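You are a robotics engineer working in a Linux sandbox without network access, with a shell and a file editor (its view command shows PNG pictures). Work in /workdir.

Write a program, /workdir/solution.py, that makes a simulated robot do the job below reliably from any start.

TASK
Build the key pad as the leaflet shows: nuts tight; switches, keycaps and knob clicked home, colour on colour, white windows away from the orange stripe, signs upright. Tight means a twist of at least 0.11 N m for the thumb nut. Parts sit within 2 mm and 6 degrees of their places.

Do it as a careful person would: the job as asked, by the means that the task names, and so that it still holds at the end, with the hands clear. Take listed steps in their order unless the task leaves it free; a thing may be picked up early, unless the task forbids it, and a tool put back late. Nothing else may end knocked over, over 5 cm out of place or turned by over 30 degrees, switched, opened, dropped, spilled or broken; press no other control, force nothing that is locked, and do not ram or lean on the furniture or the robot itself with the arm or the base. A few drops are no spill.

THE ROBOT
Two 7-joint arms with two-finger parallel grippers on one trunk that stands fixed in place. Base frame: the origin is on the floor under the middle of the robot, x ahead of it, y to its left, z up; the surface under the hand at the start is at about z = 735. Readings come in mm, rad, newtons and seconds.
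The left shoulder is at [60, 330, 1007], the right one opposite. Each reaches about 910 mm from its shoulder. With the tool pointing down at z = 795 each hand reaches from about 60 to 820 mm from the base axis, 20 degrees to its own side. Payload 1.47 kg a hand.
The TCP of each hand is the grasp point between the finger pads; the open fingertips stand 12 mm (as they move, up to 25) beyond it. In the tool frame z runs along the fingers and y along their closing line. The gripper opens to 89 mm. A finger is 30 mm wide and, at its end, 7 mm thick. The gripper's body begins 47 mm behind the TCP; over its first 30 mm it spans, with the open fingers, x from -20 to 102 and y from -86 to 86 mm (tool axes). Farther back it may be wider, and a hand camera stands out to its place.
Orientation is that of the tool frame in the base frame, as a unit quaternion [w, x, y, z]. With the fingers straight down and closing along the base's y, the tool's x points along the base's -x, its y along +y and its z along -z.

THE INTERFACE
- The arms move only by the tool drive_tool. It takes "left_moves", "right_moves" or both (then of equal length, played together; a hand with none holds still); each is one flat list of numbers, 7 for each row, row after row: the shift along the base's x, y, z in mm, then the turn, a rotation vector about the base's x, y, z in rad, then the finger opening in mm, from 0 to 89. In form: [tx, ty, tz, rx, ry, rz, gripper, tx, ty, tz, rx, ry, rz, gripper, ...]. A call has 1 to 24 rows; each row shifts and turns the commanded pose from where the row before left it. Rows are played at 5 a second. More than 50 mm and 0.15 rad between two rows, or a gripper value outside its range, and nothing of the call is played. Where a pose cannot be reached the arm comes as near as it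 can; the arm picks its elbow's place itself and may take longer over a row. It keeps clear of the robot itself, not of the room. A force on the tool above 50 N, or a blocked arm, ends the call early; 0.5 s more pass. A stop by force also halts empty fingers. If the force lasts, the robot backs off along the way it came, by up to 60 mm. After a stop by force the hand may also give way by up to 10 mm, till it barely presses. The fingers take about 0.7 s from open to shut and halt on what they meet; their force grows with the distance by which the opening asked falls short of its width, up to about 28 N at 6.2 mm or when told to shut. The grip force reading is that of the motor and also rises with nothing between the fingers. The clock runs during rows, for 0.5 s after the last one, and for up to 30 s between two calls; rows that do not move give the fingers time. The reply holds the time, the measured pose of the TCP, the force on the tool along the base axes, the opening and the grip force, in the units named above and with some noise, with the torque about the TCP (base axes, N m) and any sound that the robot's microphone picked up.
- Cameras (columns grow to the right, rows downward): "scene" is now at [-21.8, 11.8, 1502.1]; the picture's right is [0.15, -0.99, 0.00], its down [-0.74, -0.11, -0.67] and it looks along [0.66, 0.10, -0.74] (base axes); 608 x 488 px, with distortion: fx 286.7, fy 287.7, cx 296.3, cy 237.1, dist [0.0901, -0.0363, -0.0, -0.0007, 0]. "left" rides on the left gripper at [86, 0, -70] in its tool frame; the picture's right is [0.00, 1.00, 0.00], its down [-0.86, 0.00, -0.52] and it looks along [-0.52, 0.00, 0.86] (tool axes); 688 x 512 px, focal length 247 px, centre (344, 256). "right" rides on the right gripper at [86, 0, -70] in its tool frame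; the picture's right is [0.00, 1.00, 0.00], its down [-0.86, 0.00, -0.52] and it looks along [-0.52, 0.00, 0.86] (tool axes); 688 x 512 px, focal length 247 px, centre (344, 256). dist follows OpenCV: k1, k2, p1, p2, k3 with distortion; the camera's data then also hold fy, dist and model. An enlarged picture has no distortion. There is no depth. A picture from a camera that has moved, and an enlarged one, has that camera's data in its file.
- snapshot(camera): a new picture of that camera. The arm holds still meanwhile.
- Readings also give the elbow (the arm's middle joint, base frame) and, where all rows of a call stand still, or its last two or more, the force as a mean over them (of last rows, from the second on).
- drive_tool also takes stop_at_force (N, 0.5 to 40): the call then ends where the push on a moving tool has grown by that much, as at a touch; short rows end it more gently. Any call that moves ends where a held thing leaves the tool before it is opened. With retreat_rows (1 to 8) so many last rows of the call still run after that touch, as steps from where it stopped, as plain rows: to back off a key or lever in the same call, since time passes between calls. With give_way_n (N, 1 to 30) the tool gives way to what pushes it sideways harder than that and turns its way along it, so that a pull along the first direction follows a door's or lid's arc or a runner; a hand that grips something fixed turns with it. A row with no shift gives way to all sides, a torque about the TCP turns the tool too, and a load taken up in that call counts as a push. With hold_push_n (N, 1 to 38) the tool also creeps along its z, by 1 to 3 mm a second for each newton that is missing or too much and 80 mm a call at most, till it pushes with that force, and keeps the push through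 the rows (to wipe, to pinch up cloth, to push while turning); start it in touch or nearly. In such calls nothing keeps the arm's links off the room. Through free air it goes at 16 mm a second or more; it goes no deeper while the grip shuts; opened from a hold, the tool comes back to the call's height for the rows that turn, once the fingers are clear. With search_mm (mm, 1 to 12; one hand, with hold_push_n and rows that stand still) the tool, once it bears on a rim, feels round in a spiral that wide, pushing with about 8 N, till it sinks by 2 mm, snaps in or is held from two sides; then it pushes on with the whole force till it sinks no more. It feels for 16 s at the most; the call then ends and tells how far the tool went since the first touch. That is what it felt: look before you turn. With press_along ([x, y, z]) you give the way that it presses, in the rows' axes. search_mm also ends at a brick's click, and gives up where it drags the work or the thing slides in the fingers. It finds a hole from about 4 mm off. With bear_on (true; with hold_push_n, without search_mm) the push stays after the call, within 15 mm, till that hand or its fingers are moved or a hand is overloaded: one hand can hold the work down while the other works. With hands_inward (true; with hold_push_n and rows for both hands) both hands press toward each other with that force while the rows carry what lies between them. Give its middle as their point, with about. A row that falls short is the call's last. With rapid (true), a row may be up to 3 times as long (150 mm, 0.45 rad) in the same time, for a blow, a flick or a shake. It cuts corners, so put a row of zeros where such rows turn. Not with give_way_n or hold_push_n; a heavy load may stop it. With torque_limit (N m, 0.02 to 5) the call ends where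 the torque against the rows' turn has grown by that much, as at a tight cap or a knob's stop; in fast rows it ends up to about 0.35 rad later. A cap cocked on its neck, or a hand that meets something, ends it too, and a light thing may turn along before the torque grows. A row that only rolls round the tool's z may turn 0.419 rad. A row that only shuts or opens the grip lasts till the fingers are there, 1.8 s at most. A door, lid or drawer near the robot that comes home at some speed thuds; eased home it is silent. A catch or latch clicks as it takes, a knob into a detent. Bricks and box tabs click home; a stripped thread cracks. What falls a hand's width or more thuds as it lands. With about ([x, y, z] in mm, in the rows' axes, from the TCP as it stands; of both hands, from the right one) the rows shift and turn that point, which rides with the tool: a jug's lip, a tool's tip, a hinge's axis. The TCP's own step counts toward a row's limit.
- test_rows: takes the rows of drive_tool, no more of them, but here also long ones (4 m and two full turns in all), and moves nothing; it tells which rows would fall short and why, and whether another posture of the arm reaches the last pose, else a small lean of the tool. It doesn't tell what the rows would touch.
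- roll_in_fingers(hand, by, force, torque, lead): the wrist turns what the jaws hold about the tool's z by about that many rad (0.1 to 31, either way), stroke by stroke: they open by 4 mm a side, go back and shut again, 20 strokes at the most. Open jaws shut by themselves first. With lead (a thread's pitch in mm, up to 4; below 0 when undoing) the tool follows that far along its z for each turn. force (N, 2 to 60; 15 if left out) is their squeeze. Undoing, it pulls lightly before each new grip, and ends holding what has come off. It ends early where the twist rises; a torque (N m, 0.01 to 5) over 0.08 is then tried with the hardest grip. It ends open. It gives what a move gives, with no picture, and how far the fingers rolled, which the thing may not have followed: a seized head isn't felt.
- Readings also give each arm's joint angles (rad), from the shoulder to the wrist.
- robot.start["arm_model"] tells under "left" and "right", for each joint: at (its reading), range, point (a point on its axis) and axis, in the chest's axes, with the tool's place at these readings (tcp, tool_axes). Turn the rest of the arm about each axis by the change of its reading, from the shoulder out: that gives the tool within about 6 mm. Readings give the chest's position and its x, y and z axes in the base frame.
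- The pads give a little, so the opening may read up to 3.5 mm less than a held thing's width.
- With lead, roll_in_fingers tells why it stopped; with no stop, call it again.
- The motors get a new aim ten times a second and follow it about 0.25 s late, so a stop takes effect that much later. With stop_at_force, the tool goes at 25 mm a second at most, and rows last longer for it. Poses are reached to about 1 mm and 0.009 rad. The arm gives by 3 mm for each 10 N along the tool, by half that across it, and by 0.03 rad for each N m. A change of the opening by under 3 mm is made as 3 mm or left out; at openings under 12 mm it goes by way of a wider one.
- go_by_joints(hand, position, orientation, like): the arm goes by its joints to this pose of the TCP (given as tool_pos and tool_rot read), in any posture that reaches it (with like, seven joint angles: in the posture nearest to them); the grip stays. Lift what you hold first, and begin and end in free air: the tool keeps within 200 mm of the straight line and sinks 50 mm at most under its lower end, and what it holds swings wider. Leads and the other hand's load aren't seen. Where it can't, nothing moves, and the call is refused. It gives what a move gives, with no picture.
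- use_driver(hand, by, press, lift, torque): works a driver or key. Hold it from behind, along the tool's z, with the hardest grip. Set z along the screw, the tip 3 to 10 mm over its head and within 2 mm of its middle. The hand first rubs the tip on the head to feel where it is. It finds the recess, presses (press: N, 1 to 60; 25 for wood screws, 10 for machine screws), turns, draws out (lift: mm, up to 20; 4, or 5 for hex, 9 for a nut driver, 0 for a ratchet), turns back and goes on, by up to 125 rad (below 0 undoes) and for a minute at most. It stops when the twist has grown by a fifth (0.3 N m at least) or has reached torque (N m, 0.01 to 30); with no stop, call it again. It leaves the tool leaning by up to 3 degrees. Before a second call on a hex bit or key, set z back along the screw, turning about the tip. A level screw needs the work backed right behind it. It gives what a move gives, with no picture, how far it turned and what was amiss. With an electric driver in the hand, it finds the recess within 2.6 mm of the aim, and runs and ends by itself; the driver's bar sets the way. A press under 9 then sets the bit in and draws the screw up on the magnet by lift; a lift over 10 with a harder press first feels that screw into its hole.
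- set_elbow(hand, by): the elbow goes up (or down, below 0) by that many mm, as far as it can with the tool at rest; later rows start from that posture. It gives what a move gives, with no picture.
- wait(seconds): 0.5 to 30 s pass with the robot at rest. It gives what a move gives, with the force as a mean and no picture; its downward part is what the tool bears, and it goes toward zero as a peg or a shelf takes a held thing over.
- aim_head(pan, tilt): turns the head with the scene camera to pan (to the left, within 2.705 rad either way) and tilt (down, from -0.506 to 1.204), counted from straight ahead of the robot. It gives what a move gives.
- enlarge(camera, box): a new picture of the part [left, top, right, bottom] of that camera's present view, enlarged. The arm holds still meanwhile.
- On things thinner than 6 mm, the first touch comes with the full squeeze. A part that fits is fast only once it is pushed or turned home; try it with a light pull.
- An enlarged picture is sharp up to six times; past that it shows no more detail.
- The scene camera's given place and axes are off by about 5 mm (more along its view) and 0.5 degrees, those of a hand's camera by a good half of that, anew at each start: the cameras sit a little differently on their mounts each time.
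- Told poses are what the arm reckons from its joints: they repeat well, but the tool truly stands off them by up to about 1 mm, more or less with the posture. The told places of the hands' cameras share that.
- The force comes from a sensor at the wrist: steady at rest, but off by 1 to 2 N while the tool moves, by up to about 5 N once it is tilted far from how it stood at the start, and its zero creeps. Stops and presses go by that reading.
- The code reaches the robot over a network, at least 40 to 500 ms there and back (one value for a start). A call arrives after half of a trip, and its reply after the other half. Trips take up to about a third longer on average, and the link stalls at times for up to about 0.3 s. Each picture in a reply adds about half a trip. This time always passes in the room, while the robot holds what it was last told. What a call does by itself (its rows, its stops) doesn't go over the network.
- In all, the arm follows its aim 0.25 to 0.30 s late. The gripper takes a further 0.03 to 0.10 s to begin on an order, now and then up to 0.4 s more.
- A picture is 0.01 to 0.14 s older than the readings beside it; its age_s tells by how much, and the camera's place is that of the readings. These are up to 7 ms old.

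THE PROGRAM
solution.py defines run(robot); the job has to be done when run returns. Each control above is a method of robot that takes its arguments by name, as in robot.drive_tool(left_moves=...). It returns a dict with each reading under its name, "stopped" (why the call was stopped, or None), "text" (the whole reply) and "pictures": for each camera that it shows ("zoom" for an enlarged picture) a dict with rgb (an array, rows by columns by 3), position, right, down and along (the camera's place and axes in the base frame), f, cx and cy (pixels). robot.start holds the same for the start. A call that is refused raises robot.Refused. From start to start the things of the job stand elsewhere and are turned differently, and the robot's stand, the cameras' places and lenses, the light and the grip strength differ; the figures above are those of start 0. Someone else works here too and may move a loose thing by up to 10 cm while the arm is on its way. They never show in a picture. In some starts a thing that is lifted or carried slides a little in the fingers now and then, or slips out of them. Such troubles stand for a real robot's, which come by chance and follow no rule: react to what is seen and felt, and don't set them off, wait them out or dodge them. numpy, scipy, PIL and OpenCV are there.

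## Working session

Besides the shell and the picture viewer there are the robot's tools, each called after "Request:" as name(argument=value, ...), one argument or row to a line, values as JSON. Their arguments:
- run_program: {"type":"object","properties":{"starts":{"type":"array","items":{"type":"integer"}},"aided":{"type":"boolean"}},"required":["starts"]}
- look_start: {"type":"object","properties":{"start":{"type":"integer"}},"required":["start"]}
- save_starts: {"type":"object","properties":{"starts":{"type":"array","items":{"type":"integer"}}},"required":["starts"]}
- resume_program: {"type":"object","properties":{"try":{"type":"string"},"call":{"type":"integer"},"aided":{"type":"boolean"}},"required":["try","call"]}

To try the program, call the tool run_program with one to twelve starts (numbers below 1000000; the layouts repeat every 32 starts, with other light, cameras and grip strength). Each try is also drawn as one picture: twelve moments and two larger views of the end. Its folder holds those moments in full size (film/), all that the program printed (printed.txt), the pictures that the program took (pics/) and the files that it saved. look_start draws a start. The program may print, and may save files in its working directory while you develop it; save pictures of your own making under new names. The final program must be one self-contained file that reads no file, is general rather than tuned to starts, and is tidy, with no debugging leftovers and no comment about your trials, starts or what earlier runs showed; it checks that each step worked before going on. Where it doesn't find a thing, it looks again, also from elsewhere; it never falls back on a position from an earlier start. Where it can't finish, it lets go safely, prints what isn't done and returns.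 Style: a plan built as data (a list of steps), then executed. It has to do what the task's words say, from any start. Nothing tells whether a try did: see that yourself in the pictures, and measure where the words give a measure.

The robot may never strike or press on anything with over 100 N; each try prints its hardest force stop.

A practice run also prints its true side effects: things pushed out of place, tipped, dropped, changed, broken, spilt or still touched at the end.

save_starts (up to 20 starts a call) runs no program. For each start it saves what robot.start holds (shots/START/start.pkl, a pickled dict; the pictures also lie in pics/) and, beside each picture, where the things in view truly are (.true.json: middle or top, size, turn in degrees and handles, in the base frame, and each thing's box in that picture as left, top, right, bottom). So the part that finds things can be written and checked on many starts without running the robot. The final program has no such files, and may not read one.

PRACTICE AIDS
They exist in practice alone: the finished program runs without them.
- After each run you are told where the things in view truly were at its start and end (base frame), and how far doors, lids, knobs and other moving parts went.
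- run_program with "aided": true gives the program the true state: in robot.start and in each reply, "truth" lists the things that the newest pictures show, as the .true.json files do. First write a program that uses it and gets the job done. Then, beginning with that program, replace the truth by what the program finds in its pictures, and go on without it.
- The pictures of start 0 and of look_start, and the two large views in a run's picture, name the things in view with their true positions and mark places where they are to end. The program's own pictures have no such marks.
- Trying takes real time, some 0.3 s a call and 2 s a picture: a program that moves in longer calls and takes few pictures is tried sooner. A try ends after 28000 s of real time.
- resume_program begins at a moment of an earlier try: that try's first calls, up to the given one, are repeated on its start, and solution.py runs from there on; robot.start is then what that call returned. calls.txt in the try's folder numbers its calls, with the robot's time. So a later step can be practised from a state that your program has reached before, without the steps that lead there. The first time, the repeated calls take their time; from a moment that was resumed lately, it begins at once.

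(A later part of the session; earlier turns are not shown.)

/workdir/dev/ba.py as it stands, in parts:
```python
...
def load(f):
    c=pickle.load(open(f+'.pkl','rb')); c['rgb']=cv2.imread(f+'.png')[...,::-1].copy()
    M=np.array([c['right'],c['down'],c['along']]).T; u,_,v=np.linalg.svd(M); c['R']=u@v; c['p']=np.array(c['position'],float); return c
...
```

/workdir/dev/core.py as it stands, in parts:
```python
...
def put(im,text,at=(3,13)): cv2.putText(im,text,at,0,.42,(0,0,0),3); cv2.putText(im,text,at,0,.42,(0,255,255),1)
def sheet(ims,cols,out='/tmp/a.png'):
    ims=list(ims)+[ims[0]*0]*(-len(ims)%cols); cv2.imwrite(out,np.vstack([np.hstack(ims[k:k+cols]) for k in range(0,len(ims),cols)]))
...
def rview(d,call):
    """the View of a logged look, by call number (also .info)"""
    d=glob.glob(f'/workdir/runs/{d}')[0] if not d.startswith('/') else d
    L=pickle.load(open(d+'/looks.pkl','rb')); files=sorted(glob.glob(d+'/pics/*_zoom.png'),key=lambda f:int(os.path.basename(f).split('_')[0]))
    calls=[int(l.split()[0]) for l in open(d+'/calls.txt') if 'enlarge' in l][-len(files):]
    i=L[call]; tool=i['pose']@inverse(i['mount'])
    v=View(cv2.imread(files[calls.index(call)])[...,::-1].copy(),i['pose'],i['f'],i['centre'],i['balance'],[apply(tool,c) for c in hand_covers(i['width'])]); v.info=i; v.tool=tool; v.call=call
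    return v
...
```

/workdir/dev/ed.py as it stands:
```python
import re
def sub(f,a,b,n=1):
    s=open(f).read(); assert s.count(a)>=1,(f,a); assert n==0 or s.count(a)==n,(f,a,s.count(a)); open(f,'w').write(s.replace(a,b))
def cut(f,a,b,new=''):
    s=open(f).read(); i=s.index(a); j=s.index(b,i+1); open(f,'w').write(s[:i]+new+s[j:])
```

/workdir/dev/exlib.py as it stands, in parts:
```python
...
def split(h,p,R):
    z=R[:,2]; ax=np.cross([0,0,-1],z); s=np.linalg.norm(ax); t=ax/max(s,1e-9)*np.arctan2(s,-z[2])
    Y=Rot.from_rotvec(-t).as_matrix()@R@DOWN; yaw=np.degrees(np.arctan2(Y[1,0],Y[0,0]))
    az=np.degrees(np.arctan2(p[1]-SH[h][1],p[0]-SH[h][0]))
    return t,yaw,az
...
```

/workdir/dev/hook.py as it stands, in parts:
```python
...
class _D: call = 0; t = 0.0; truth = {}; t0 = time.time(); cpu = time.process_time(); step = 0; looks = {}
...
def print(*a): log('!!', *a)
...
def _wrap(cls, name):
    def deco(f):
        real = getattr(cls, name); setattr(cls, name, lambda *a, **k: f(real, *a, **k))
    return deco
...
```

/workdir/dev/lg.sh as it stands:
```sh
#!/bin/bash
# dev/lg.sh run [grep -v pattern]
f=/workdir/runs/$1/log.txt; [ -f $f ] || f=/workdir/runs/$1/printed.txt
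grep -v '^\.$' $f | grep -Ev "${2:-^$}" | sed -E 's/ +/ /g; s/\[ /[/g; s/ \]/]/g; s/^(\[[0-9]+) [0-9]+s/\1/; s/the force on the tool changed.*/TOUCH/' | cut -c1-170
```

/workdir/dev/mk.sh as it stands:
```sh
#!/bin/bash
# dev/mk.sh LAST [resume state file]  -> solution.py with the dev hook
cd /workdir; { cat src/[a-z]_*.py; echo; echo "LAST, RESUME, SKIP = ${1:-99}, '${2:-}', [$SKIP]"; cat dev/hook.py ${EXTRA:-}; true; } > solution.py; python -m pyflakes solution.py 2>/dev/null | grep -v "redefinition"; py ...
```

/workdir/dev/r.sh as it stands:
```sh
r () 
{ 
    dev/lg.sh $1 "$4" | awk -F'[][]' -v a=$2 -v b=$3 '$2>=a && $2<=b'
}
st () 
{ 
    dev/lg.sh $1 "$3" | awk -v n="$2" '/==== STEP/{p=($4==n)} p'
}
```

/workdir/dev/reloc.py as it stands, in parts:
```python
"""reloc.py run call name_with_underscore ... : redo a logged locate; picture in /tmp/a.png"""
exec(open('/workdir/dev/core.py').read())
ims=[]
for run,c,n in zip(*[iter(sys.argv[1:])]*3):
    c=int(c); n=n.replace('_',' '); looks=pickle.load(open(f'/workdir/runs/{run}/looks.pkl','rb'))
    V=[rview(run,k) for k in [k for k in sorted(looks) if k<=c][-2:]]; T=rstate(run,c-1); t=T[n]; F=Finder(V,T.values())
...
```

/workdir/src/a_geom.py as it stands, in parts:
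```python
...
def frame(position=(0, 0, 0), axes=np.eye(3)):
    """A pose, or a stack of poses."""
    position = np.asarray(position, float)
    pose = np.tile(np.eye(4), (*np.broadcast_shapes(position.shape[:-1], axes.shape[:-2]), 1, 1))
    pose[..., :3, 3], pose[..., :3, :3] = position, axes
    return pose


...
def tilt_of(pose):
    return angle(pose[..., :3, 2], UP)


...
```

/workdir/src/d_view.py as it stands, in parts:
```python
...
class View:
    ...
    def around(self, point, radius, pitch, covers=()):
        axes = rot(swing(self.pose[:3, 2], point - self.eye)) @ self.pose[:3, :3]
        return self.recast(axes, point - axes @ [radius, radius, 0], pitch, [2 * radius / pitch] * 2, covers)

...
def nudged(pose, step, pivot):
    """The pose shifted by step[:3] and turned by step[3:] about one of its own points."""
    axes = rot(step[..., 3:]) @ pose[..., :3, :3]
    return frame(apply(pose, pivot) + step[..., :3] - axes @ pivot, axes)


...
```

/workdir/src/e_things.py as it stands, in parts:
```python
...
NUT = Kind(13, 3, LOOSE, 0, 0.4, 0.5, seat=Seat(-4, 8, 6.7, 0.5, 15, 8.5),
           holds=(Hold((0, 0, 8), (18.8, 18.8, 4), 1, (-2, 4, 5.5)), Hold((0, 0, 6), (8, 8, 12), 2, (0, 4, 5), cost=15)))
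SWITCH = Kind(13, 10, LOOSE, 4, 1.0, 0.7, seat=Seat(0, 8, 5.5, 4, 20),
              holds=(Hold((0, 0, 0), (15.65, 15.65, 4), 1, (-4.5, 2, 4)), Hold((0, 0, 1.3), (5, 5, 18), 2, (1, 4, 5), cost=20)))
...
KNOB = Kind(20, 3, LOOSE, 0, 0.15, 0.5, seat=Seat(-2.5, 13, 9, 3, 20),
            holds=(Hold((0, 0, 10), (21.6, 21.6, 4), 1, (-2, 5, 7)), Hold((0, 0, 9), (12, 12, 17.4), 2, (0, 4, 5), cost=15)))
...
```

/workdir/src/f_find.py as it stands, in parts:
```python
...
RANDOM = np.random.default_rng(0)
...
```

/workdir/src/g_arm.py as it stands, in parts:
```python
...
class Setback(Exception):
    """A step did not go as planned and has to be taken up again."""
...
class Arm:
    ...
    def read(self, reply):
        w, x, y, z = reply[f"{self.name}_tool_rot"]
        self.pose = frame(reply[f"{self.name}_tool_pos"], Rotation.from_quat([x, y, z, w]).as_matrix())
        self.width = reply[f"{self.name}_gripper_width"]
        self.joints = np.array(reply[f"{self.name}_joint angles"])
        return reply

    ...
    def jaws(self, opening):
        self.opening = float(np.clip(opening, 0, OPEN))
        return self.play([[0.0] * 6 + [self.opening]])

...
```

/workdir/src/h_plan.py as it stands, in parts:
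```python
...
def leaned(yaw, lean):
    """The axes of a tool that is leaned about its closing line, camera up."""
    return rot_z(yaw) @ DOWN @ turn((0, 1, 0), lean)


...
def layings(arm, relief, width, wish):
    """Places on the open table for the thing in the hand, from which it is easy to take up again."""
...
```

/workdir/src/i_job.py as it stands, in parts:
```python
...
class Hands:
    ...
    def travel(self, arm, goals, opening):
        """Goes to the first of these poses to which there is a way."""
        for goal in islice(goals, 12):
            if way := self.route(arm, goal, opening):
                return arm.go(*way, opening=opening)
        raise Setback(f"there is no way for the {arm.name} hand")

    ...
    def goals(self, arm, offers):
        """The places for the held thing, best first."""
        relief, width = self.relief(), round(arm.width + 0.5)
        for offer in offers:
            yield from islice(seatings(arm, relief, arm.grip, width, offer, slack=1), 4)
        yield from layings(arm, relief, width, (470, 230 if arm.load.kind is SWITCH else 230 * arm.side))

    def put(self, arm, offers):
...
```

```bash
cd /workdir; python - <<'E'
exec(open('dev/ed.py').read())
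f='src/i_job.py'
sub(f,'''        yield from layings(arm, relief, width, (470, 230 if arm.load.kind is SWITCH else 230 * arm.side))
''','''        wish = 470, 230 if arm.load.kind is SWITCH else 230 * arm.side
        yield from layings(arm, relief, width, wish + RANDOM.uniform(-25, 25, 2))
''')
E
cat > /tmp/x3.py <<'E'
_D.dropped = {}; _laying = laying
def laying(thing, grips, width):
    if thing.name in ('knob', 'right nut') and 0 < _D.dropped.get(thing, 0) < 3:
        grips = grips @ nudged(frame(), np.r_[0, 0, 0, np.pi, 0, 0], thing.shape.middle)
    return _laying(thing, grips, width)
@_wrap(Hands, 'take')
def _(real, s, arm, t, offers):
    if t in _D.dropped and tilt_of(t.pose) > 150: _D.dropped[t] = 9
    return real(s, arm, t, offers)
@_wrap(Hands, 'put')
def _(real, s, arm, offers):
    t = arm.load
    if t.kind in (NUT, KNOB) and t not in _D.dropped:
        _D.dropped[t] = 1
        s.travel(arm, [frame((470, 220 * arm.side, 790 + RANDOM.uniform(0, 50)), leaned(y, 60.)) for y in (180., 150., 210.)], arm.opening)
        arm.jaws(40); raise Setback('test drop')
    try: return real(s, arm, offers)
    finally:
        if t in _D.dropped: _D.dropped[t] += 2
E
SKIP="5,6,7,8,9,10,11,12,13,14,15,16,17,18" EXTRA=/tmp/x3.py dev/mk.sh 99; python -c "
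exec(open('dev/core.py').read()); print(nudged(frame(), np.r_[0, 0, 0, np.pi, 0, 0], np.array([0,0,6.])))"; df -h /workdir | tail -1
```

```text
[[ 1.  0.  0.  0.]
 [ 0. -1. -0.  0.]
 [ 0.  0. -1. 12.]
 [ 0.  0.  0.  1.]]
/dev/vda        252G  6.6G   75G   9% /
```

Request:
run_program(
  starts=[17,19,20,34,38,21],
  aided=true,
)

```text
start 17: the program ran to its end; ended at 1129 s after 449 calls; force stops 0; side effects: none; picture: runs/026_start17/film.png
truly, at the start (base frame, mm): key pad base middle [715.0, 100.0, 752.0], turned -102.0 degrees; circuit board middle [848.0, 312.0, 762.0], turned -102.0 degrees; switch plate middle [760.0, -151.0, 753.0], turned -102.0 degrees; thumb nut middle [708.0, -73.0, 745.0], turned -102.0 degrees; thumb nut middle [680.0, -141.0, 745.0], turned 160.0 degrees; red key switch middle [798.0, 369.0, 748.0], turned 113.0 degrees; red keycap middle [584.0, -188.0, 745.0], turned 73.0 degrees; orange key switch middle [780.0, 286.0, 747.0], turned -94.0 degrees; orange keycap middle [548.0, -153.0, 741.0], turned -18.0 degrees; yellow key switch middle [667.0, 394.0, 742.0], turned 167.0 degrees; yellow keycap middle [615.0, -72.0, 745.0], turned -102.0 degrees; green key switch middle [777.0, 443.0, 743.0], turned -99.0 degrees; green keycap middle [650.0, -110.0, 745.0], turned -58.0 degrees; blue key switch middle [669.0, 287.0, 747.0], turned -19.0 degrees; blue keycap middle [665.0, -59.0, 745.0], turned -102.0 degrees; purple key switch middle [739.0, 273.0, 754.0], turned -102.0 degrees
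truly, at the end (base frame, mm): key pad base middle [420.0, -3.0, 752.0], turned -90.0 degrees; circuit board middle [421.0, -3.0, 766.0], turned -90.0 degrees; switch plate middle [421.0, -3.0, 759.0], turned -90.0 degrees; thumb nut middle [420.0, -77.0, 767.0], turned -60.0 degrees; thumb nut middle [419.0, 71.0, 767.0], turned 55.0 degrees; red key switch middle [798.0, 369.0, 748.0], turned 113.0 degrees; red keycap middle [584.0, -188.0, 745.0], turned 73.0 degrees; orange key switch middle [780.0, 286.0, 747.0], turned -93.0 degrees; orange keycap middle [548.0, -153.0, 741.0], turned -18.0 degrees; yellow key switch middle [667.0, 394.0, 742.0], turned 167.0 degrees; yellow keycap middle [615.0, -72.0, 745.0], turned -102.0 degrees; green keycap middle [650.0, -110.0, 745.0], turned -58.0 degrees; blue key switch middle [669.0, 287.0, 747.0], turned -19.0 degrees; blue keycap middle [665.0, -59.0, 745.0], turned -102.0 degrees; purple key switch middle [739.0, 273.0, 754.0], turned -102.0 degrees; purple keycap middle [620.0, -152.0, 745.0], turned 130.0 degrees
end at 1128s step 19 cpu 171 real 2762

start 19: the program ran to its end; ended at 1109 s after 471 calls; force stops 0; side effects: none; picture: runs/026_start19/film.png
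truly, at the start (base frame, mm): key pad base middle [708.0, 168.0, 752.0], turned -102.0 degrees; circuit board middle [842.0, 380.0, 762.0], turned -103.0 degrees; switch plate middle [754.0, -84.0, 753.0], turned -102.0 degrees; thumb nut middle [702.0, -6.0, 745.0], turned -102.0 degrees; thumb nut middle [681.0, -150.0, 745.0], turned 61.0 degrees; red key switch middle [784.0, 443.0, 746.0], turned -44.0 degrees; red keycap middle [649.0, -38.0, 745.0], turned -102.0 degrees; orange key switch middle [916.0, 367.0, 742.0], turned -117.0 degrees; orange keycap middle [539.0, -108.0, 741.0], turned 172.0 degrees; yellow key switch middle [782.0, 351.0, 748.0], turned 175.0 degrees; yellow keycap middle [616.0, 25.0, 745.0], turned -118.0 degrees; green key switch middle [671.0, 382.0, 747.0], turned -127.0 degrees; green keycap middle [640.0, -83.0, 745.0], turned -102.0 degrees; blue key switch middle [778.0, 532.0, 742.0], turned -125.0 degrees; blue keycap middle [683.0, 54.0, 741.0], turned -109.0 degrees; purple key switch middle [669.0, 520.0, 743.0], turned 23.0 degrees
truly, at the end (base frame, mm): key pad base middle [420.0, 2.0, 752.0], turned -90.0 degrees; circuit board middle [420.0, 3.0, 766.0], turned -90.0 degrees; switch plate middle [420.0, 3.0, 759.0], turned -90.0 degrees; thumb nut middle [420.0, -72.0, 767.0], turned -25.0 degrees; thumb nut middle [420.0, 76.0, 767.0], turned -122.0 degrees; red keycap middle [649.0, -38.0, 745.0], turned -102.0 degrees; orange key switch middle [916.0, 367.0, 742.0], turned -117.0 degrees; orange keycap middle [539.0, -108.0, 741.0], turned 172.0 degrees; yellow key switch middle [782.0, 351.0, 748.0], turned 175.0 degrees; yellow keycap middle [616.0, 25.0, 745.0], turned -118.0 degrees; green key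 switch middle [671.0, 382.0, 747.0], turned -127.0 degrees; green keycap middle [640.0, -83.0, 745.0], turned -102.0 degrees; blue key switch middle [778.0, 532.0, 742.0], turned -125.0 degrees; blue keycap middle [683.0, 54.0, 741.0], turned -109.0 degrees; purple key switch middle [669.0, 520.0, 743.0], turned 23.0 degrees; purple keycap middle [591.0, -73.0, 745.0], turned 40.0 degrees
end at 1109s step 19 cpu 303 real 2805

start 20: the program ran to its end; ended at 1075 s after 500 calls; force stops 0; side effects: none; picture: runs/026_start20/film.png
truly, at the start (base frame, mm): key pad base middle [603.0, 160.0, 752.0], turned -85.0 degrees; circuit board middle [665.0, 403.0, 762.0], turned -85.0 degrees; switch plate middle [716.0, -55.0, 753.0], turned -83.0 degrees; thumb nut middle [641.0, 0.0, 745.0], turned -83.0 degrees; thumb nut middle [647.0, -49.0, 745.0], turned -83.0 degrees; red key switch middle [594.0, 455.0, 748.0], turned 66.0 degrees; red keycap middle [602.0, -47.0, 745.0], turned -83.0 degrees; orange key switch middle [615.0, 409.0, 748.0], turned 166.0 degrees; orange keycap middle [550.0, -140.0, 745.0], turned 44.0 degrees; yellow key switch middle [516.0, 481.0, 747.0], turned 3.0 degrees; yellow keycap middle [585.0, 17.0, 745.0], turned 129.0 degrees; green key switch middle [725.0, 400.0, 756.0], turned -4.0 degrees; green keycap middle [624.0, -86.0, 745.0], turned 80.0 degrees; blue key switch middle [507.0, 313.0, 747.0], turned 88.0 degrees; blue keycap middle [549.0, 1.0, 745.0], turned 1.0 degrees; purple key switch middle [574.0, 333.0, 754.0], turned -85.0 degrees
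truly, at the end (base frame, mm): key pad base middle [400.0, -2.0, 752.0], turned -91.0 degrees; circuit board middle [400.0, -3.0, 766.0], turned -90.0 degrees; switch plate middle [400.0, -2.0, 759.0], turned -91.0 degrees; thumb nut middle [399.0, -76.0, 767.0], turned -20.0 degrees; thumb nut middle [401.0, 72.0, 767.0], turned 145.0 degrees; red key switch middle [594.0, 455.0, 748.0], turned 66.0 degrees; red keycap middle [602.0, -47.0, 745.0], turned -83.0 degrees; orange key switch middle [615.0, 409.0, 748.0], turned 166.0 degrees; orange keycap middle [550.0, -140.0, 745.0], turned 44.0 degrees; yellow key switch middle [516.0, 481.0, 747.0], turned 3.0 degrees; yellow keycap middle [585.0, 17.0, 745.0], turned 129.0 degrees; green key switch middle [725.0, 400.0, 756.0], turned -4.0 degrees; green keycap middle [624.0, -86.0, 745.0], turned 80.0 degrees; blue key switch middle [507.0, 313.0, 747.0], turned 88.0 degrees; blue keycap middle [549.0, 1.0, 745.0], turned 1.0 degrees; purple key switch middle [574.0, 333.0, 754.0], turned -85.0 degrees
end at 1074s step 19 cpu 209 real 2769

start 34: the program ran to its end; ended at 1531 s after 740 calls; force stops 2, the hardest at 50 N; side effects: none; picture: runs/026_start34/film.png
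truly, at the start (base frame, mm): key pad base middle [723.0, 152.0, 752.0], turned -94.0 degrees; circuit board middle [824.0, 382.0, 762.0], turned -94.0 degrees; switch plate middle [803.0, -89.0, 753.0], turned -94.0 degrees; thumb nut middle [740.0, -2.0, 745.0], turned -177.0 degrees; thumb nut middle [686.0, -35.0, 745.0], turned 150.0 degrees; red key switch middle [762.0, 445.0, 746.0], turned -85.0 degrees; red keycap middle [601.0, -86.0, 741.0], turned -88.0 degrees; orange key switch middle [575.0, 410.0, 743.0], turned 176.0 degrees; orange keycap middle [642.0, -124.0, 745.0], turned -94.0 degrees; yellow key switch middle [582.0, 498.0, 742.0], turned -11.0 degrees; yellow keycap middle [648.0, -32.0, 745.0], turned -94.0 degrees; green key switch middle [681.0, 484.0, 748.0], turned -171.0 degrees; green keycap middle [689.0, -104.0, 745.0], turned -94.0 degrees; blue key switch middle [654.0, 360.0, 747.0], turned -115.0 degrees; blue keycap middle [648.0, 7.0, 745.0], turned 37.0 degrees; purple key switch middle [905.0, 407.0, 743.0], turned 124.0 degrees
truly, at the end (base frame, mm): key pad base middle [419.0, -1.0, 752.0], turned -90.0 degrees; circuit board middle [420.0, 0.0, 766.0], turned -90.0 degrees; switch plate middle [419.0, 0.0, 759.0], turned -90.0 degrees; thumb nut middle [419.0, -75.0, 767.0], turned 67.0 degrees; thumb nut middle [420.0, 73.0, 767.0], turned 120.0 degrees; red keycap middle [601.0, -86.0, 741.0], turned -88.0 degrees; orange key switch middle [575.0, 410.0, 743.0], turned 176.0 degrees; orange keycap middle [642.0, -124.0, 745.0], turned -94.0 degrees; yellow key switch middle [582.0, 498.0, 742.0], turned -11.0 degrees; yellow keycap middle [648.0, -32.0, 745.0], turned -94.0 degrees; green key switch middle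 [681.0, 484.0, 748.0], turned -171.0 degrees; green keycap middle [690.0, -104.0, 745.0], turned -94.0 degrees; blue key switch middle [654.0, 360.0, 747.0], turned -115.0 degrees; blue keycap middle [648.0, 7.0, 745.0], turned 37.0 degrees; purple keycap middle [647.0, -158.0, 745.0], turned -7.0 degrees; pink key switch middle [660.0, 429.0, 747.0], turned -122.0 degrees
end at 1531s step 19 cpu 435 real 3611

start 38: the program ran to its end; ended at 676 s after 320 calls; force stops 0; side effects: none; picture: runs/026_start38/film.png
truly, at the start (base frame, mm): key pad base middle [694.0, 148.0, 752.0], turned -96.0 degrees; circuit board middle [653.0, 503.0, 755.0], turned -6.0 degrees; switch plate middle [759.0, -95.0, 753.0], turned -95.0 degrees; thumb nut middle [698.0, -25.0, 745.0], turned -95.0 degrees; thumb nut middle [681.0, -114.0, 745.0], turned -64.0 degrees; red key switch middle [891.0, 384.0, 742.0], turned 142.0 degrees; red keycap middle [649.0, -64.0, 745.0], turned -95.0 degrees; orange key switch middle [748.0, 513.0, 742.0], turned 18.0 degrees; orange keycap middle [581.0, -166.0, 745.0], turned -7.0 degrees; yellow key switch middle [629.0, 404.0, 756.0], turned -41.0 degrees; yellow keycap middle [609.0, -2.0, 745.0], turned -134.0 degrees; green key switch middle [834.0, 447.0, 748.0], turned 109.0 degrees; green keycap middle [646.0, -110.0, 745.0], turned -95.0 degrees; blue key switch middle [636.0, 297.0, 747.0], turned -31.0 degrees; blue keycap middle [653.0, -18.0, 745.0], turned -95.0 degrees; purple key switch middle [780.0, 440.0, 748.0], turned 141.0 degrees
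truly, at the end (base frame, mm): key pad base middle [420.0, 0.0, 752.0], turned -88.0 degrees; circuit board middle [420.0, 0.0, 766.0], turned -88.0 degrees; switch plate middle [420.0, 0.0, 759.0], turned -88.0 degrees; thumb nut middle [500.0, -219.0, 741.0], turned -134.0 degrees; thumb nut middle [417.0, 74.0, 767.0], turned -25.0 degrees; red key switch middle [891.0, 384.0, 742.0], turned 142.0 degrees; red keycap middle [649.0, -64.0, 745.0], turned -95.0 degrees; orange key switch middle [748.0, 513.0, 742.0], turned 18.0 degrees; orange keycap middle [581.0, -166.0, 745.0], turned -7.0 degrees; yellow key switch middle [629.0, 404.0, 756.0], turned -41.0 degrees; yellow keycap middle [609.0, -2.0, 745.0], turned -134.0 degrees; green keycap middle [646.0, -110.0, 745.0], turned -95.0 degrees; blue key switch middle [636.0, 297.0, 747.0], turned -31.0 degrees; blue keycap middle [653.0, -18.0, 745.0], turned -95.0 degrees; purple key switch middle [780.0, 440.0, 748.0], turned 141.0 degrees; purple keycap middle [602.0, -83.0, 745.0], turned -95.0 degrees
end at 676s step 4 cpu 135 real 1677

start 21: the program ran to its end; ended at 2478 s after 1692 calls; force stops 0; side effects: none; picture: runs/026_start21/film.png
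truly, at the start (base frame, mm): key pad base middle [602.0, 153.0, 752.0], turned -93.0 degrees; circuit board middle [698.0, 384.0, 762.0], turned -93.0 degrees; switch plate middle [689.0, -86.0, 753.0], turned -93.0 degrees; thumb nut middle [637.0, -5.0, 745.0], turned -180.0 degrees; thumb nut middle [532.0, 1.0, 745.0], turned 10.0 degrees; red key switch middle [779.0, 431.0, 743.0], turned 160.0 degrees; red keycap middle [578.0, -58.0, 745.0], turned -93.0 degrees; orange key switch middle [644.0, 432.0, 748.0], turned 157.0 degrees; orange keycap middle [595.0, -174.0, 745.0], turned 96.0 degrees; yellow key switch middle [563.0, 349.0, 755.0], turned -102.0 degrees; yellow keycap middle [533.0, -33.0, 745.0], turned -93.0 degrees; green key switch middle [535.0, 446.0, 747.0], turned -2.0 degrees; green keycap middle [576.0, -104.0, 745.0], turned -93.0 degrees; blue key switch middle [532.0, 413.0, 747.0], turned -168.0 degrees; blue keycap middle [578.0, 10.0, 745.0], turned 78.0 degrees; purple key switch middle [551.0, 505.0, 742.0], turned -97.0 degrees
truly, at the end (base frame, mm): key pad base middle [399.0, 60.0, 752.0], turned -90.0 degrees; circuit board middle [398.0, 61.0, 766.0], turned -90.0 degrees; switch plate middle [398.0, 61.0, 759.0], turned -90.0 degrees; thumb nut middle [399.0, 134.0, 767.0], turned 119.0 degrees; thumb nut middle [399.0, -14.0, 767.0], turned -78.0 degrees; red keycap middle [578.0, -58.0, 745.0], turned -93.0 degrees; orange key switch middle [644.0, 432.0, 748.0], turned 157.0 degrees; orange keycap middle [595.0, -173.0, 745.0], turned 96.0 degrees; yellow key switch middle [563.0, 349.0, 755.0], turned -102.0 degrees; yellow keycap middle [533.0, -33.0, 745.0], turned -93.0 degrees; green key switch middle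 [535.0, 446.0, 747.0], turned -2.0 degrees; green keycap middle [576.0, -104.0, 745.0], turned -93.0 degrees; blue key switch middle [532.0, 413.0, 747.0], turned -168.0 degrees; blue keycap middle [578.0, 10.0, 745.0], turned 78.0 degrees; purple key switch middle [551.0, 505.0, 742.0], turned -97.0 degrees; purple keycap middle [511.0, -104.0, 745.0], turned 60.0 degrees
end at 2478s step 19 cpu 542 real 6572
```

```bash
cd /workdir; . dev/r.sh; for d in runs/026_*; do n=$(basename $d); echo "== $n: $(for s in 1 2; do st $n $s '' | grep -E 'refit base' | sed 's/refit base//; s/ z .*//' | tr '\n' ';' ; echo -n " T$(st $n $s '' | grep -c 'lined up') || "; done) $(grep -E 'DONE|FAILED' $d/log.txt)"; done | cut -c1-520; for n in 17 19 20; do echo == $n; for s in 3 4 19; do st 026_start$n $s '' | grep -E '!!|locate|survey' | sed 's/known//; s/moved \[[^]]*\]//'| cut -c1-130; done; done
```

```text
== 026_start17: [81]  e[0.67, 0.67, 0.66] [0.2 -0.4 0.5] dyaw 0.1;[92]  e[0.74, 0.66, 0.75] [-0.6 0.3 0.2] dyaw -0.1; T1 || [111]  e[0.63, 0.74, 0.74] [1.4 -0.9 -0.] dyaw 0.1;[122]  e[0.74, 0.75, 0.78] [-0.7 -0.3 -0.] dyaw 0.1; T1 ||  [445] ALL DONE
== 026_start19: [81]  e[0.59, 0.47, 0.6] [0.1 1.5 1.] dyaw -0.0;[92]  e[0.67, 0.67, 0.68] [-0.6 -0.6 -0.1] dyaw -0.0; T1 || [112]  e[0.42, 0.68, 0.67] [2. 0.3 -0.2] dyaw 0.2;[123]  e[0.63, 0.69, 0.69] [-0.8 -0.2 0.3] dyaw -0.2; T1 ||  [469] FAILED at knob
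== 026_start20: [80]  e[0.88, 0.88, 0.88] [0.3 -0.6 0.8] dyaw -0.0;[91]  e[0.55, 0.52, 0.61] [0.2 0.5 0.2] dyaw 0.4; T1 || [110]  e[0.55, 0.6, 0.61] [0.3 -1.4 -0.4] dyaw -0.3;[127]  e[0.69, 0.63, 0.62] [0.2 0.4 0.2] dyaw -0.0; T1 ||  [498] FAILED at knob
== 026_start21: [80]  e[0.91, 0.91, 0.91] [-0.4 -0. 0.] dyaw -0.0;[97]  e[0.64, 0.64, 0.64] [-0.6 -0.1 -0.2] dyaw 0.1; T1 || [116]  e[0.43, 0.68, 0.68] [1. -2.4 -0.5] dyaw -0.4;[129]  e[0.57, 0.57, 0.63] [-0. -0.6 0.4] dyaw 0.4; T1 ||  [1681] FAILED at knob
== 026_start34: [81]  e[0.65, 0.65, 0.65] [0.1 0.1 0.3] dyaw -0.0;[94]  e[0.73, 0.73, 0.74] [-0.2 0.1 -0.1] dyaw 0.2; T1 || [113]  e[0.79, 0.78, 0.78] [0.6 -0.5 -0.2] dyaw -0.2;[124]  e[0.7, 0.53, 0.7] [0.3 -0.2 0.3] dyaw -0.0; T1 ||  [736] ALL DONE
== 026_start38: [81]  e[0.64, 0.63, 0.65] [-0.5 0.2 0.9] dyaw 0.1;[97]  e[0.75, 0.75, 0.75] [0.1 0.2 0.2] dyaw 0.3; T2 || [116]  e[0.83, 0.83, 0.83] [0.5 0.2 -0.1] dyaw 0.1;[127]  e[0.62, 0.6, 0.62] [-0.2 0.1 0.] dyaw -0.4; T1 ||  [318] FAILED at right nut
== 17
[128] locate left nut r s1.42  [679.4 -140.8 738.6] t0 y-10  | err [-0.6 0.3 -0.4] true t0 y160.0
[139] !! left nut: test drop
[147] locate left nut r s1.00  [468.1 -220.6 733.6] t0 y-129  | err [0.1 1.4 -1.4] true t180 y31.0
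[171] locate left nut r s1.13  [418.6 74.5 764.1] t0 y-95  OFFSET [0.4 2.6 0.3] | err [-0.4 0.5 -1.9] true t180 y70.0
[238] locate left nut r s0.99  [419.5 72.8 758.9] t0 y160  OFFSET [0.8 -2.8 0.4] | err [0.5 -0.2 -2.1] true t180 y55.0
[244] locate right nut r s1.17  [708. -73.2 740.3] t0 y102  | err [0. -0.2 1.3] true t0 y-102.0
[255] !! right nut: test drop
[263] locate right nut r s0.99  [538.1 -219.9 731.7] t1 y178  
[269] locate right nut r s1.16  [538.4 -220.4 731.8] t0 y-37  
[293] locate right nut r s1.15  [420.3 -74.5 764.4] t0 y156  OFFSET [0.7 2.8 0.3] | err [0.3 0.5 -1.6] true t180 y-45.0
[348] !! right nut: the right nut does not get tight
[359] locate right nut l s1.00  [420. -76.8 758.8] t1 y-91  OFFSET [0.8 -2.1 0.6] | err [-1. -0.8 -3.2] true t180 y-169.0
[380] locate right nut r s1.19  [420.3 -76.7 758.8] t0 y-85  OFFSET [0.5 -2.9 0.2] | err [0.3 0.3 -2.2] true t180 y-60.0
[386] locate knob r s1.05  [621.8 -28.3 738.9] t1 y-89  
[397] !! knob: test drop
[405] locate knob r s0.81  [504.4 -221.4 735.3] t1 y-56  
[429] locate knob r s1.06  [421. -45.2 765.9] t0 y122  OFFSET [0.7 2.3 0.6] 
[445] locate knob r s1.08  [420.3 -45.4 763.9] t1 y-138  OFFSET [0.6 -0.2 0.5] 
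== 19
[129] locate left nut r s1.35  [680.7 -151. 738.6] t0 y-36  | err [-1.3 -1.1 -0.4] true t0 y61.0
[140] !! left nut: test drop
[148] locate left nut r s0.99  [464.1 -219.6 731.6] t0 y-59  | err [-0.9 -0.6 -3.4] true t180 y-134.0
[154] locate left nut r s1.21  [464.5 -219.3 731.5] t0 y-40  | err [-0.5 -0.3 -3.5] true t180 y-134.0
[178] locate left nut r s1.17  [419.2 76.1 762.8] t1 y18  OFFSET [1.3 1.9 1.] | err [-0.7 -0.9 -3.2] true t180 y-91.0
[232] !! left nut: the left nut does not get tight
[243] locate left nut l s0.97  [419.1 76.2 760.] t1 y-92  OFFSET [0.8 -1.1 0.7] | err [0.1 -0.8 -2.] true t180 y145.0
[264] locate left nut r s1.16  [418.7 76.4 758.] t1 y90  OFFSET [0.9 -2.6 0.5] | err [-1.2 -0.6 -3.] true t180 y-122.0
[270] locate right nut r s1.38  [701.3 -7.4 738.4] t0 y12  | err [-0.7 -1.4 -0.6] true t0 y-102.0
[281] !! right nut: test drop
[289] locate right nut r s0.97  [525.3 -219.8 732.2] t3 y53  
[295] locate right nut r s1.27  [526.6 -219.4 731.4] t1 y86  
[319] locate right nut r s1.20  [420.1 -71.3 762.9] t0 y-94  OFFSET [0.6 2. 0.6] | err [0.1 -0.2 -3.1] true t180 y-22.0
[387] locate right nut r s1.01  [419.8 -73. 758.4] t1 y142  OFFSET [0.5 -2.3 0.7] | err [-0.1 -1. -2.6] true t180 y-25.0
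[393] locate knob r s0.92  [692.9 -103.8 737.5] t2 y-95  
[396] !! knob: the knob is no longer there
[430] survey; missing []
[436] locate knob l s0.95  [696.1 -6.7 737.8] t3 y-57  
[447] !! knob: test drop
[449] !! knob: there is no way for the left hand
[451] !! knob: there is no way for the left hand
[453] !! knob: there is no way for the left hand
[455] !! knob: there is no way for the left hand
[457] !! knob: there is no way for the left hand
[459] !! knob: there is no way for the left hand
[461] !! knob: there is no way for the left hand
[463] !! knob: there is no way for the left hand
[465] !! knob: there is no way for the left hand
[467] !! knob: there is no way for the left hand
[469] !! knob: there is no way for the left hand
[471] !! there is no way for the left hand
== 20
[133] locate left nut r s1.15  [647.6 -49.4 739.5] t0 y149  | err [0.6 -0.5 0.5] true t0 y-83.0
[144] !! left nut: test drop
[152] locate left nut r s0.94  [491.2 -219.7 744.4] t90 y80  | err [-0.7 0.1 -0.6] true t90 y-87.0
[174] locate left nut r s1.14  [482.9 -240.8 734.9] t0 y161  | err [-0.2 1.2 -0.1] true t0 y165.0
[200] locate left nut r s1.27  [400. 74.3 765.6] t1 y-119  OFFSET [0.5 5. 1.3] | err [-0.9 0.3 -0.4] true t0 y-175.0
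[268] locate left nut r s1.13  [400.2 72.4 761.4] t0 y-87  OFFSET [0.7 0.7 0.3] | err [-0.8 -0.6 0.4] true t0 y145.0
[274] locate right nut r s1.34  [640.5 -0.1 738.8] t0 y-13  | err [-0.5 -0.1 -0.2] true t0 y-83.0
[285] !! right nut: test drop
[293] locate right nut r s0.80  [460.3 -221. 730.8] t1 y-58  
[299] locate right nut r s1.16  [460.9 -220.5 732.2] t1 y140  
[327] locate right nut r s1.14  [399.7 -75.5 764.] t1 y-18  OFFSET [0.5 2.7 1.3] | err [-0.3 -0.3 -2.] true t180 y-6.0
[381] !! right nut: the right nut does not get tight
[392] locate right nut l s0.88  [398.8 -75.9 758.] t0 y-78  OFFSET [0.4 -2.4 0.6] | err [-0.2 0.2 -4.] true t180 y68.0
[398] !! right nut: the right nut does not get tight
[433] survey; missing []
[439] locate right nut r s1.11  [398.4 -76.2 758.3] t1 y-90  OFFSET [0.8 -2.2 1.3] | err [-0.6 -0.1 -2.7] true t180 y-18.0
[456] locate right nut r s1.07  [399.1 -76.6 758.9] t1 y135  OFFSET [0.7 -2.3 0.6] | err [0.1 -0.5 -2.1] true t180 y-20.0
[462] locate knob r s0.93  [657. -118.6 737.8] t3 y-163  
[474] !! knob: test drop
[476] !! knob: there is no way for the right hand
[478] !! knob: there is no way for the right hand
[480] !! knob: there is no way for the right hand
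[482] !! knob: there is no way for the right hand
[484] !! knob: there is no way for the right hand
[486] !! knob: there is no way for the right hand
[488] !! knob: there is no way for the right hand
[490] !! knob: there is no way for the right hand
[492] !! knob: there is no way for the right hand
[494] !! knob: there is no way for the right hand
[496] !! knob: there is no way for the right hand
[498] !! knob: there is no way for the right hand
[500] !! there is no way for the right hand
```

```bash
cd /workdir; . dev/r.sh; for n in 34 38 21; do echo == $n; for s in 3 4 19; do st 026_start$n $s '' | grep -E '!!|locate|survey|passed its' | sed 's/known//; s/moved \[[^]]*\]//; s/| err \[[^]]*\]//'| cut -c1-120 | uniq -f1 | head -30; done; done; r 026_start19 436 453 zzz | cut -c1-200;  r 026_start20 470 478 zzz | cut -c1-200
```

```text
== 34
[130] locate left nut r s1.16  [740.1 -3. 739.6] t0 y-109   true t0 y-177.0
[142] !! left nut: test drop
[150] locate left nut r s0.85  [474.5 -219.8 744.8] t90 y30   true t90 y-97.0
[176] locate left nut r s1.02  [458.8 -239.4 733.] t0 y143  
[200] locate left nut r s0.15  [472.7 77.7 755.3] t77 y-11  OFFSET [1.3 5. 1.1]  true t0 y150.0
[200] !! left nut: the left nut is not where it was
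[234] survey; missing []
[240] locate left nut l s1.31  [686.1 -34.6 738.6] t1 y-137   true t0 y150.0
[266] locate left nut r s1.34  [418.7 72.8 765.9] t1 y-12  OFFSET [0.7 5.1 0.8]  true t0 y141.0
[335] locate left nut l s1.06  [419.5 72.3 762.1] t0 y-65  OFFSET [1.3 1.2 0.4]  true t0 y120.0
[341] locate right nut l s1.29  [755.1 264.7 743.4] t84 y129   true t83 y33.0
[352] !! right nut: test drop
[360] locate right nut l s0.63  [524.9 225.5 748.2] t148 y110   true t90 y92.0
[360] !! right nut: the right nut is not where it was
[394] survey; missing []
[400] locate right nut r s0.59  [529.1 220.1 749.9] t160 y70   true t90 y92.0
[400] !! right nut: the right nut is not where it was
[434] survey; missing []
[440] locate right nut l s0.25  [422.6 75.5 772.9] t3 y-16   true t0 y120.0
[440] !! right nut: the right nut is not where it was
[474] survey; missing []
[482] locate right nut l s1.03  [520.4 222.5 744.6] t90 y166   true t90 y92.0
[507] locate right nut l s1.01  [484.6 213.7 731.9] t1 y95   true t180 y105.0
[535] locate right nut l s1.06  [419.9 -75.9 763.2] t1 y-63  OFFSET [0.3 2.5 1.]  true t180 y70.0
[592] roll_ 0.951 [420.2, -74.8, 797.6] F [-0.5, 1.3, 4.8] w 0.0 the force on the tool passed its limit at 50 N (the rea
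[593] !! right nut: the right nut does not get tight
[604] locate right nut r s1.05  [418.7 -74.6 759.2] t1 y75  OFFSET [0.9 -1.8 0.5]  true t180 y145.0
[610] roll_ -2.419 [419.7, -74.7, 797.7] F [-1.5, 0.0, 3.4] w 0.0 the force on the tool passed its limit at 50 N (the re
[611] !! right nut: the right nut does not get tight
[647] survey; missing []
[653] locate right nut l s0.87  [419. -74.9 758.2] t1 y132  OFFSET [0.8 -2.7 1.2]  true t180 y144.0
[668] locate right nut l s1.11  [418.7 -74.4 758.] t1 y-78  OFFSET [0.4 -2.5 0.8]  true t180 y67.0
[676] locate knob r s0.95  [747.6 -48.6 737.5] t3 y-163  
[687] !! knob: test drop
[695] locate knob r s0.76  [496.7 -221.1 734.7] t1 y144  
[722] locate knob r s1.14  [419.2 -43.7 764.6] t1 y-127  OFFSET [0.4 1.2 1.1] 
[736] locate knob r s1.11  [418.8 -42.8 764.1] t1 y139  OFFSET [0.2 0.3 0.8] 
== 38
[133] locate left nut r s1.43  [680.7 -114.3 738.9] t0 y-79   true t0 y-64.0
[144] !! left nut: test drop
[152] locate left nut r s1.03  [457.3 -220.1 732.1] t0 y159  
[158] locate left nut r s1.04  [457.1 -220. 732.] t0 y154  
[186] locate left nut r s1.17  [417.6 75.1 762.7] t0 y-175  OFFSET [0.2 1.9 0.4]  true t180 y-15.0
[244] !! left nut: the left nut does not get tight
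[255] locate left nut l s0.96  [418. 73.3 759.2] t0 y-25  OFFSET [0.4 -1.8 0.2]  true t180 y63.0
[272] locate left nut r s1.22  [416.7 73.9 758.2] t0 y-81  OFFSET [0.1 -2.6 0.2]  true t180 y-25.0
[283] locate right nut r s1.37  [696.9 -25.5 738.3] t0 y-127   true t0 y-95.0
[294] !! right nut: test drop
[296] !! right nut: there is no way for the right hand
[320] !! there is no way for the right hand
== 21
[135] locate left nut r s1.44  [636.1 -6.5 737.7] t1 y-51   true t0 y-180.0
[146] !! left nut: test drop
[154] locate left nut r s0.98  [490.9 -220.9 744.9] t90 y-104   true t90 y89.0
[176] locate left nut r s1.19  [462.8 -242.3 735.7] t0 y-159   true t0 y71.0
[202] locate left nut r s1.15  [398.8 134.8 766.4] t0 y-129  OFFSET [1.2 5.4 0.3]  true t0 y128.0
[269] locate left nut r s1.13  [398.2 133.3 761.7] t0 y69  OFFSET [0.8 0.7 0.2]  true t0 y119.0
[275] locate right nut r s1.39  [530.3 -0.2 737.8] t1 y155   true t0 y10.0
[286] !! right nut: test drop
[294] locate right nut r s1.01  [459. -221.2 732.6] t1 y-106   true t180 y-81.0
[300] locate right nut r s1.24  [459. -221.1 732.6] t1 y-110   true t180 y-81.0
[331] locate right nut r s1.19  [397.8 -14.1 763.] t1 y45  OFFSET [0.2 1.6 0.7]  true t180 y-61.0
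[385] !! right nut: the right nut does not get tight
[396] locate right nut l s0.99  [398.1 -14.1 760.] t0 y-179  OFFSET [0.5 -1.8 0.3]  true t180 y11.0
[413] locate right nut r s1.16  [397.6 -15.3 757.6] t1 y-89  OFFSET [0.5 -3.1 0.8]  true t180 y-78.0
[419] locate knob r s0.96  [617.7 -139.2 737.5] t1 y126  
[430] !! knob: test drop
[438] locate knob r s0.88  [438.8 -230.6 736.] t0 y149  
[444] locate knob r s1.00  [438.3 -230.6 734.9] t1 y-61  
[519] !! knob: the knob does not go into its place
[536] locate knob l s1.00  [460. -240.6 735.2] t1 y-70  
[611] !! knob: the knob does not go into its place
[652] survey; missing []
[660] locate knob l s1.05  [480.7 209. 736.4] t1 y90  
[733] !! knob: the knob does not go into its place
[748] locate knob l s1.02  [459. 211.2 735.6] t1 y144  
[823] !! knob: the knob does not go into its place
[840] locate knob r s1.06  [479.6 208.6 734.] t1 y-99  
[918] !! knob: the knob does not go into its place
[959] survey; missing []
[967] locate knob r s1.06  [460.2 -239.6 735.1] t1 y89  
[1049] !! knob: the knob does not go into its place
[1064] locate knob r s1.05  [460.3 -239.8 734.4] t1 y94  
[1146] !! knob: the knob does not go into its place
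[1163] locate knob l s1.03  [460.7 -238.8 736.4] t0 y37  
[1249] !! knob: the knob does not go into its place
[1290] survey; missing []
[1298] locate knob l s1.06  [440.2 240.2 735.8] t0 y-155  
[1367] !! knob: the knob does not go into its place
[1383] locate knob l s1.10  [460.4 239.5 736.5] t1 y-64  
[1454] !! knob: the knob does not go into its place
[1470] locate knob r s1.03  [459.8 208.3 734.2] t2 y-172  
[1545] !! knob: the knob does not go into its place
[1586] survey; missing []
[1594] locate knob r s1.01  [460.2 -239.6 734.4] t1 y-61  
[436] locate knob l s0.95 known [696.1 -6.7 737.8] t3 y-57 moved [0.7 0. 1.] 
[437] grasp worth 92 w22+10 lean 10 rel 13 at [-2.2 0. 28.8] strain 0.71 roll 1 way 1
[439] hover e0.68 shift [-1.1 0.8 0.1]
[444] in hand w22.1 e0.91 s0.79/0.77 known [0.3 -0. 0.7] [0.2 3.8 -0.4]
[447] !! knob: test drop
[449] -- state (cpu 289 real 2734) [0.1 0.1 0.3 2.8 -2.6 0.8 2.9] [0.5 -0.8 -0.6 2.6 -0.4 1.3 -0.4]
[449] !! knob: there is no way for the left hand
[451] !! knob: there is no way for the left hand
[453] !! knob: there is no way for the left hand
[470] in hand w22.0 e0.93 s0.94/0.96 known [-0.7 -0.1 0.5] [-0.7 2.1 -0.5]
[474] !! knob: test drop
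[476] -- state (cpu 196 real 2701) [0.2 -0.7 -0.3 2.6 -0.2 1.3 -0.5] [2.1 1.1 -1.3 2.7 3.1 0.4 -1.7]
[476] !! knob: there is no way for the right hand
[478] -- state (cpu 197 real 2707) [0.2 -0.7 -0.3 2.6 -0.2 1.3 -0.5] [2.1 1.1 -1.3 2.7 3.1 0.4 -1.7]
[478] !! knob: there is no way for the right hand
```

```bash
cd /workdir; rm -f /tmp/a.png; cat > /tmp/v.py <<'E'
exec(open('/workdir/dev/core.py').read())
ims=[]
def two(run,call):
    L=pickle.load(open(f'/workdir/runs/{run}/looks.pkl','rb')); return [rview(run,c) for c in sorted(c for c in L if c<=call)[-2:]]
for run,call,p in (('026_start17',147,(468,-220,741)),('026_start19',154,(464,-219,741)),('026_start21',300,(459,-221,741)),('026_start20',174,(483,-241,741)),('026_start20',152,(491,-220,744)),('026_start34',482,(520,222,744)),
   ('026_start21',444,(438,-230,744)),('026_start21',536,(460,-240,744)),('026_start21',660,(480,209,744)),('026_start17',405,(504,-221,744)),('026_start34',695,(497,-221,744)),('026_start21',419,(618,-139,747))):
    for v in two(run,call):
        c=v.around(np.array(p,float),20,.16); im=c.rgb[...,::-1].copy(); put(im,f'{run[9:]} {call}'); ims.append(im[:249,:249])
sheet(ims,6)
E
OMP_NUM_THREADS=1 python /tmp/v.py; grep -n "def underside" -A8 src/c_models.py; python - <<'E'
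import re,glob
for f in sorted(glob.glob('/workdir/runs/02[1236]_*/log.txt')):
    for l in open(f):
        if '-- state' in l:
            for m in re.findall(r'\[([-0-9. ]+)\]',l)[1:]:
                j=[float(x) for x in m.split()]
                if abs(j[4])>1.6: print(f.split('/')[3],l.split()[0],j); break
            else: continue
            break
E
grep -h UNWIND runs/02[1236]_*/log.txt | sed 's/.*UNWIND//; s/->.*//' | sort | awk 'NR%6==0'
```

```text
35:def underside(paint, *outlines):
36-    s = Shape(1.0)
37-    for outline in outlines:
38-        s.mark(outline, 0, paint, 0.6)
39-    return s, frame(axes=DOWN)
40-
41-
42-def cap_shape(colour):
43-    s = Shape(0.8, colour).block([(17.6, 0), (12.9, 12.2)], colour)
021_start14 [592] [2.1, -1.6, -1.4, 2.6, -1.8, 1.4, 0.1]
021_start8 [587] [2.1, -1.4, -1.5, 2.7, -1.7, 1.2, 0.1]
021_start9 [516] [0.3, 0.2, -0.4, 2.5, 2.1, 0.7, -2.5]
022_start1 [571] [2.5, -1.2, -1.7, 2.6, -2.0, 2.1, 2.6]
022_start34 [545] [2.2, -1.4, -1.5, 2.7, -1.8, 1.3, 0.8]
023_start17 [743] [2.1, -1.5, -1.4, 2.6, -1.7, 1.3, -0.5]
023_start19 [808] [-0.3, 0.6, -0.0, 1.9, 1.8, 0.6, -2.4]
023_start20 [641] [2.1, -1.6, -1.4, 2.6, -1.7, 1.4, -0.5]
023_start23 [870] [2.2, -1.3, -1.4, 2.6, -1.7, 1.2, 0.2]
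026_start17 [399] [0.6, 0.0, -0.3, 2.8, -2.6, 0.7, 2.9]
026_start19 [283] [-0.1, 0.0, 0.5, 2.8, -2.6, 0.7, 2.9]
026_start20 [476] [2.1, 1.1, -1.3, 2.7, 3.1, 0.4, -1.7]
026_start21 [288] [0.7, -0.0, -0.3, 2.8, -2.6, 0.7, 2.9]
026_start34 [354] [-0.0, -0.0, 0.4, 2.8, -2.6, 0.7, 2.9]
026_start38 [296] [2.0, -0.4, -1.7, 2.8, -2.6, 0.9, 2.6]
 left [ 2.3  0.8 -2.7  2.6  0.3  1.3 -1.1] 
 left [ 2.4  0.8 -2.7  2.6  0.3  1.3 -1.1] 
 left [ 2.4  0.8 -2.7  2.6  0.3  1.3 -1.1] 
 left [ 2.4  0.8 -2.7  2.6  0.3  1.3 -1.1] 
 left [ 2.6  0.7 -2.9  2.6  0.2  1.2 -0.9] 
 right [ 2.4  0.8 -2.7  2.6  0.3  1.3 -1.1] 
 right [-2.2  1.2  2.3  2.5 -0.8  1.6  0. ] 
```

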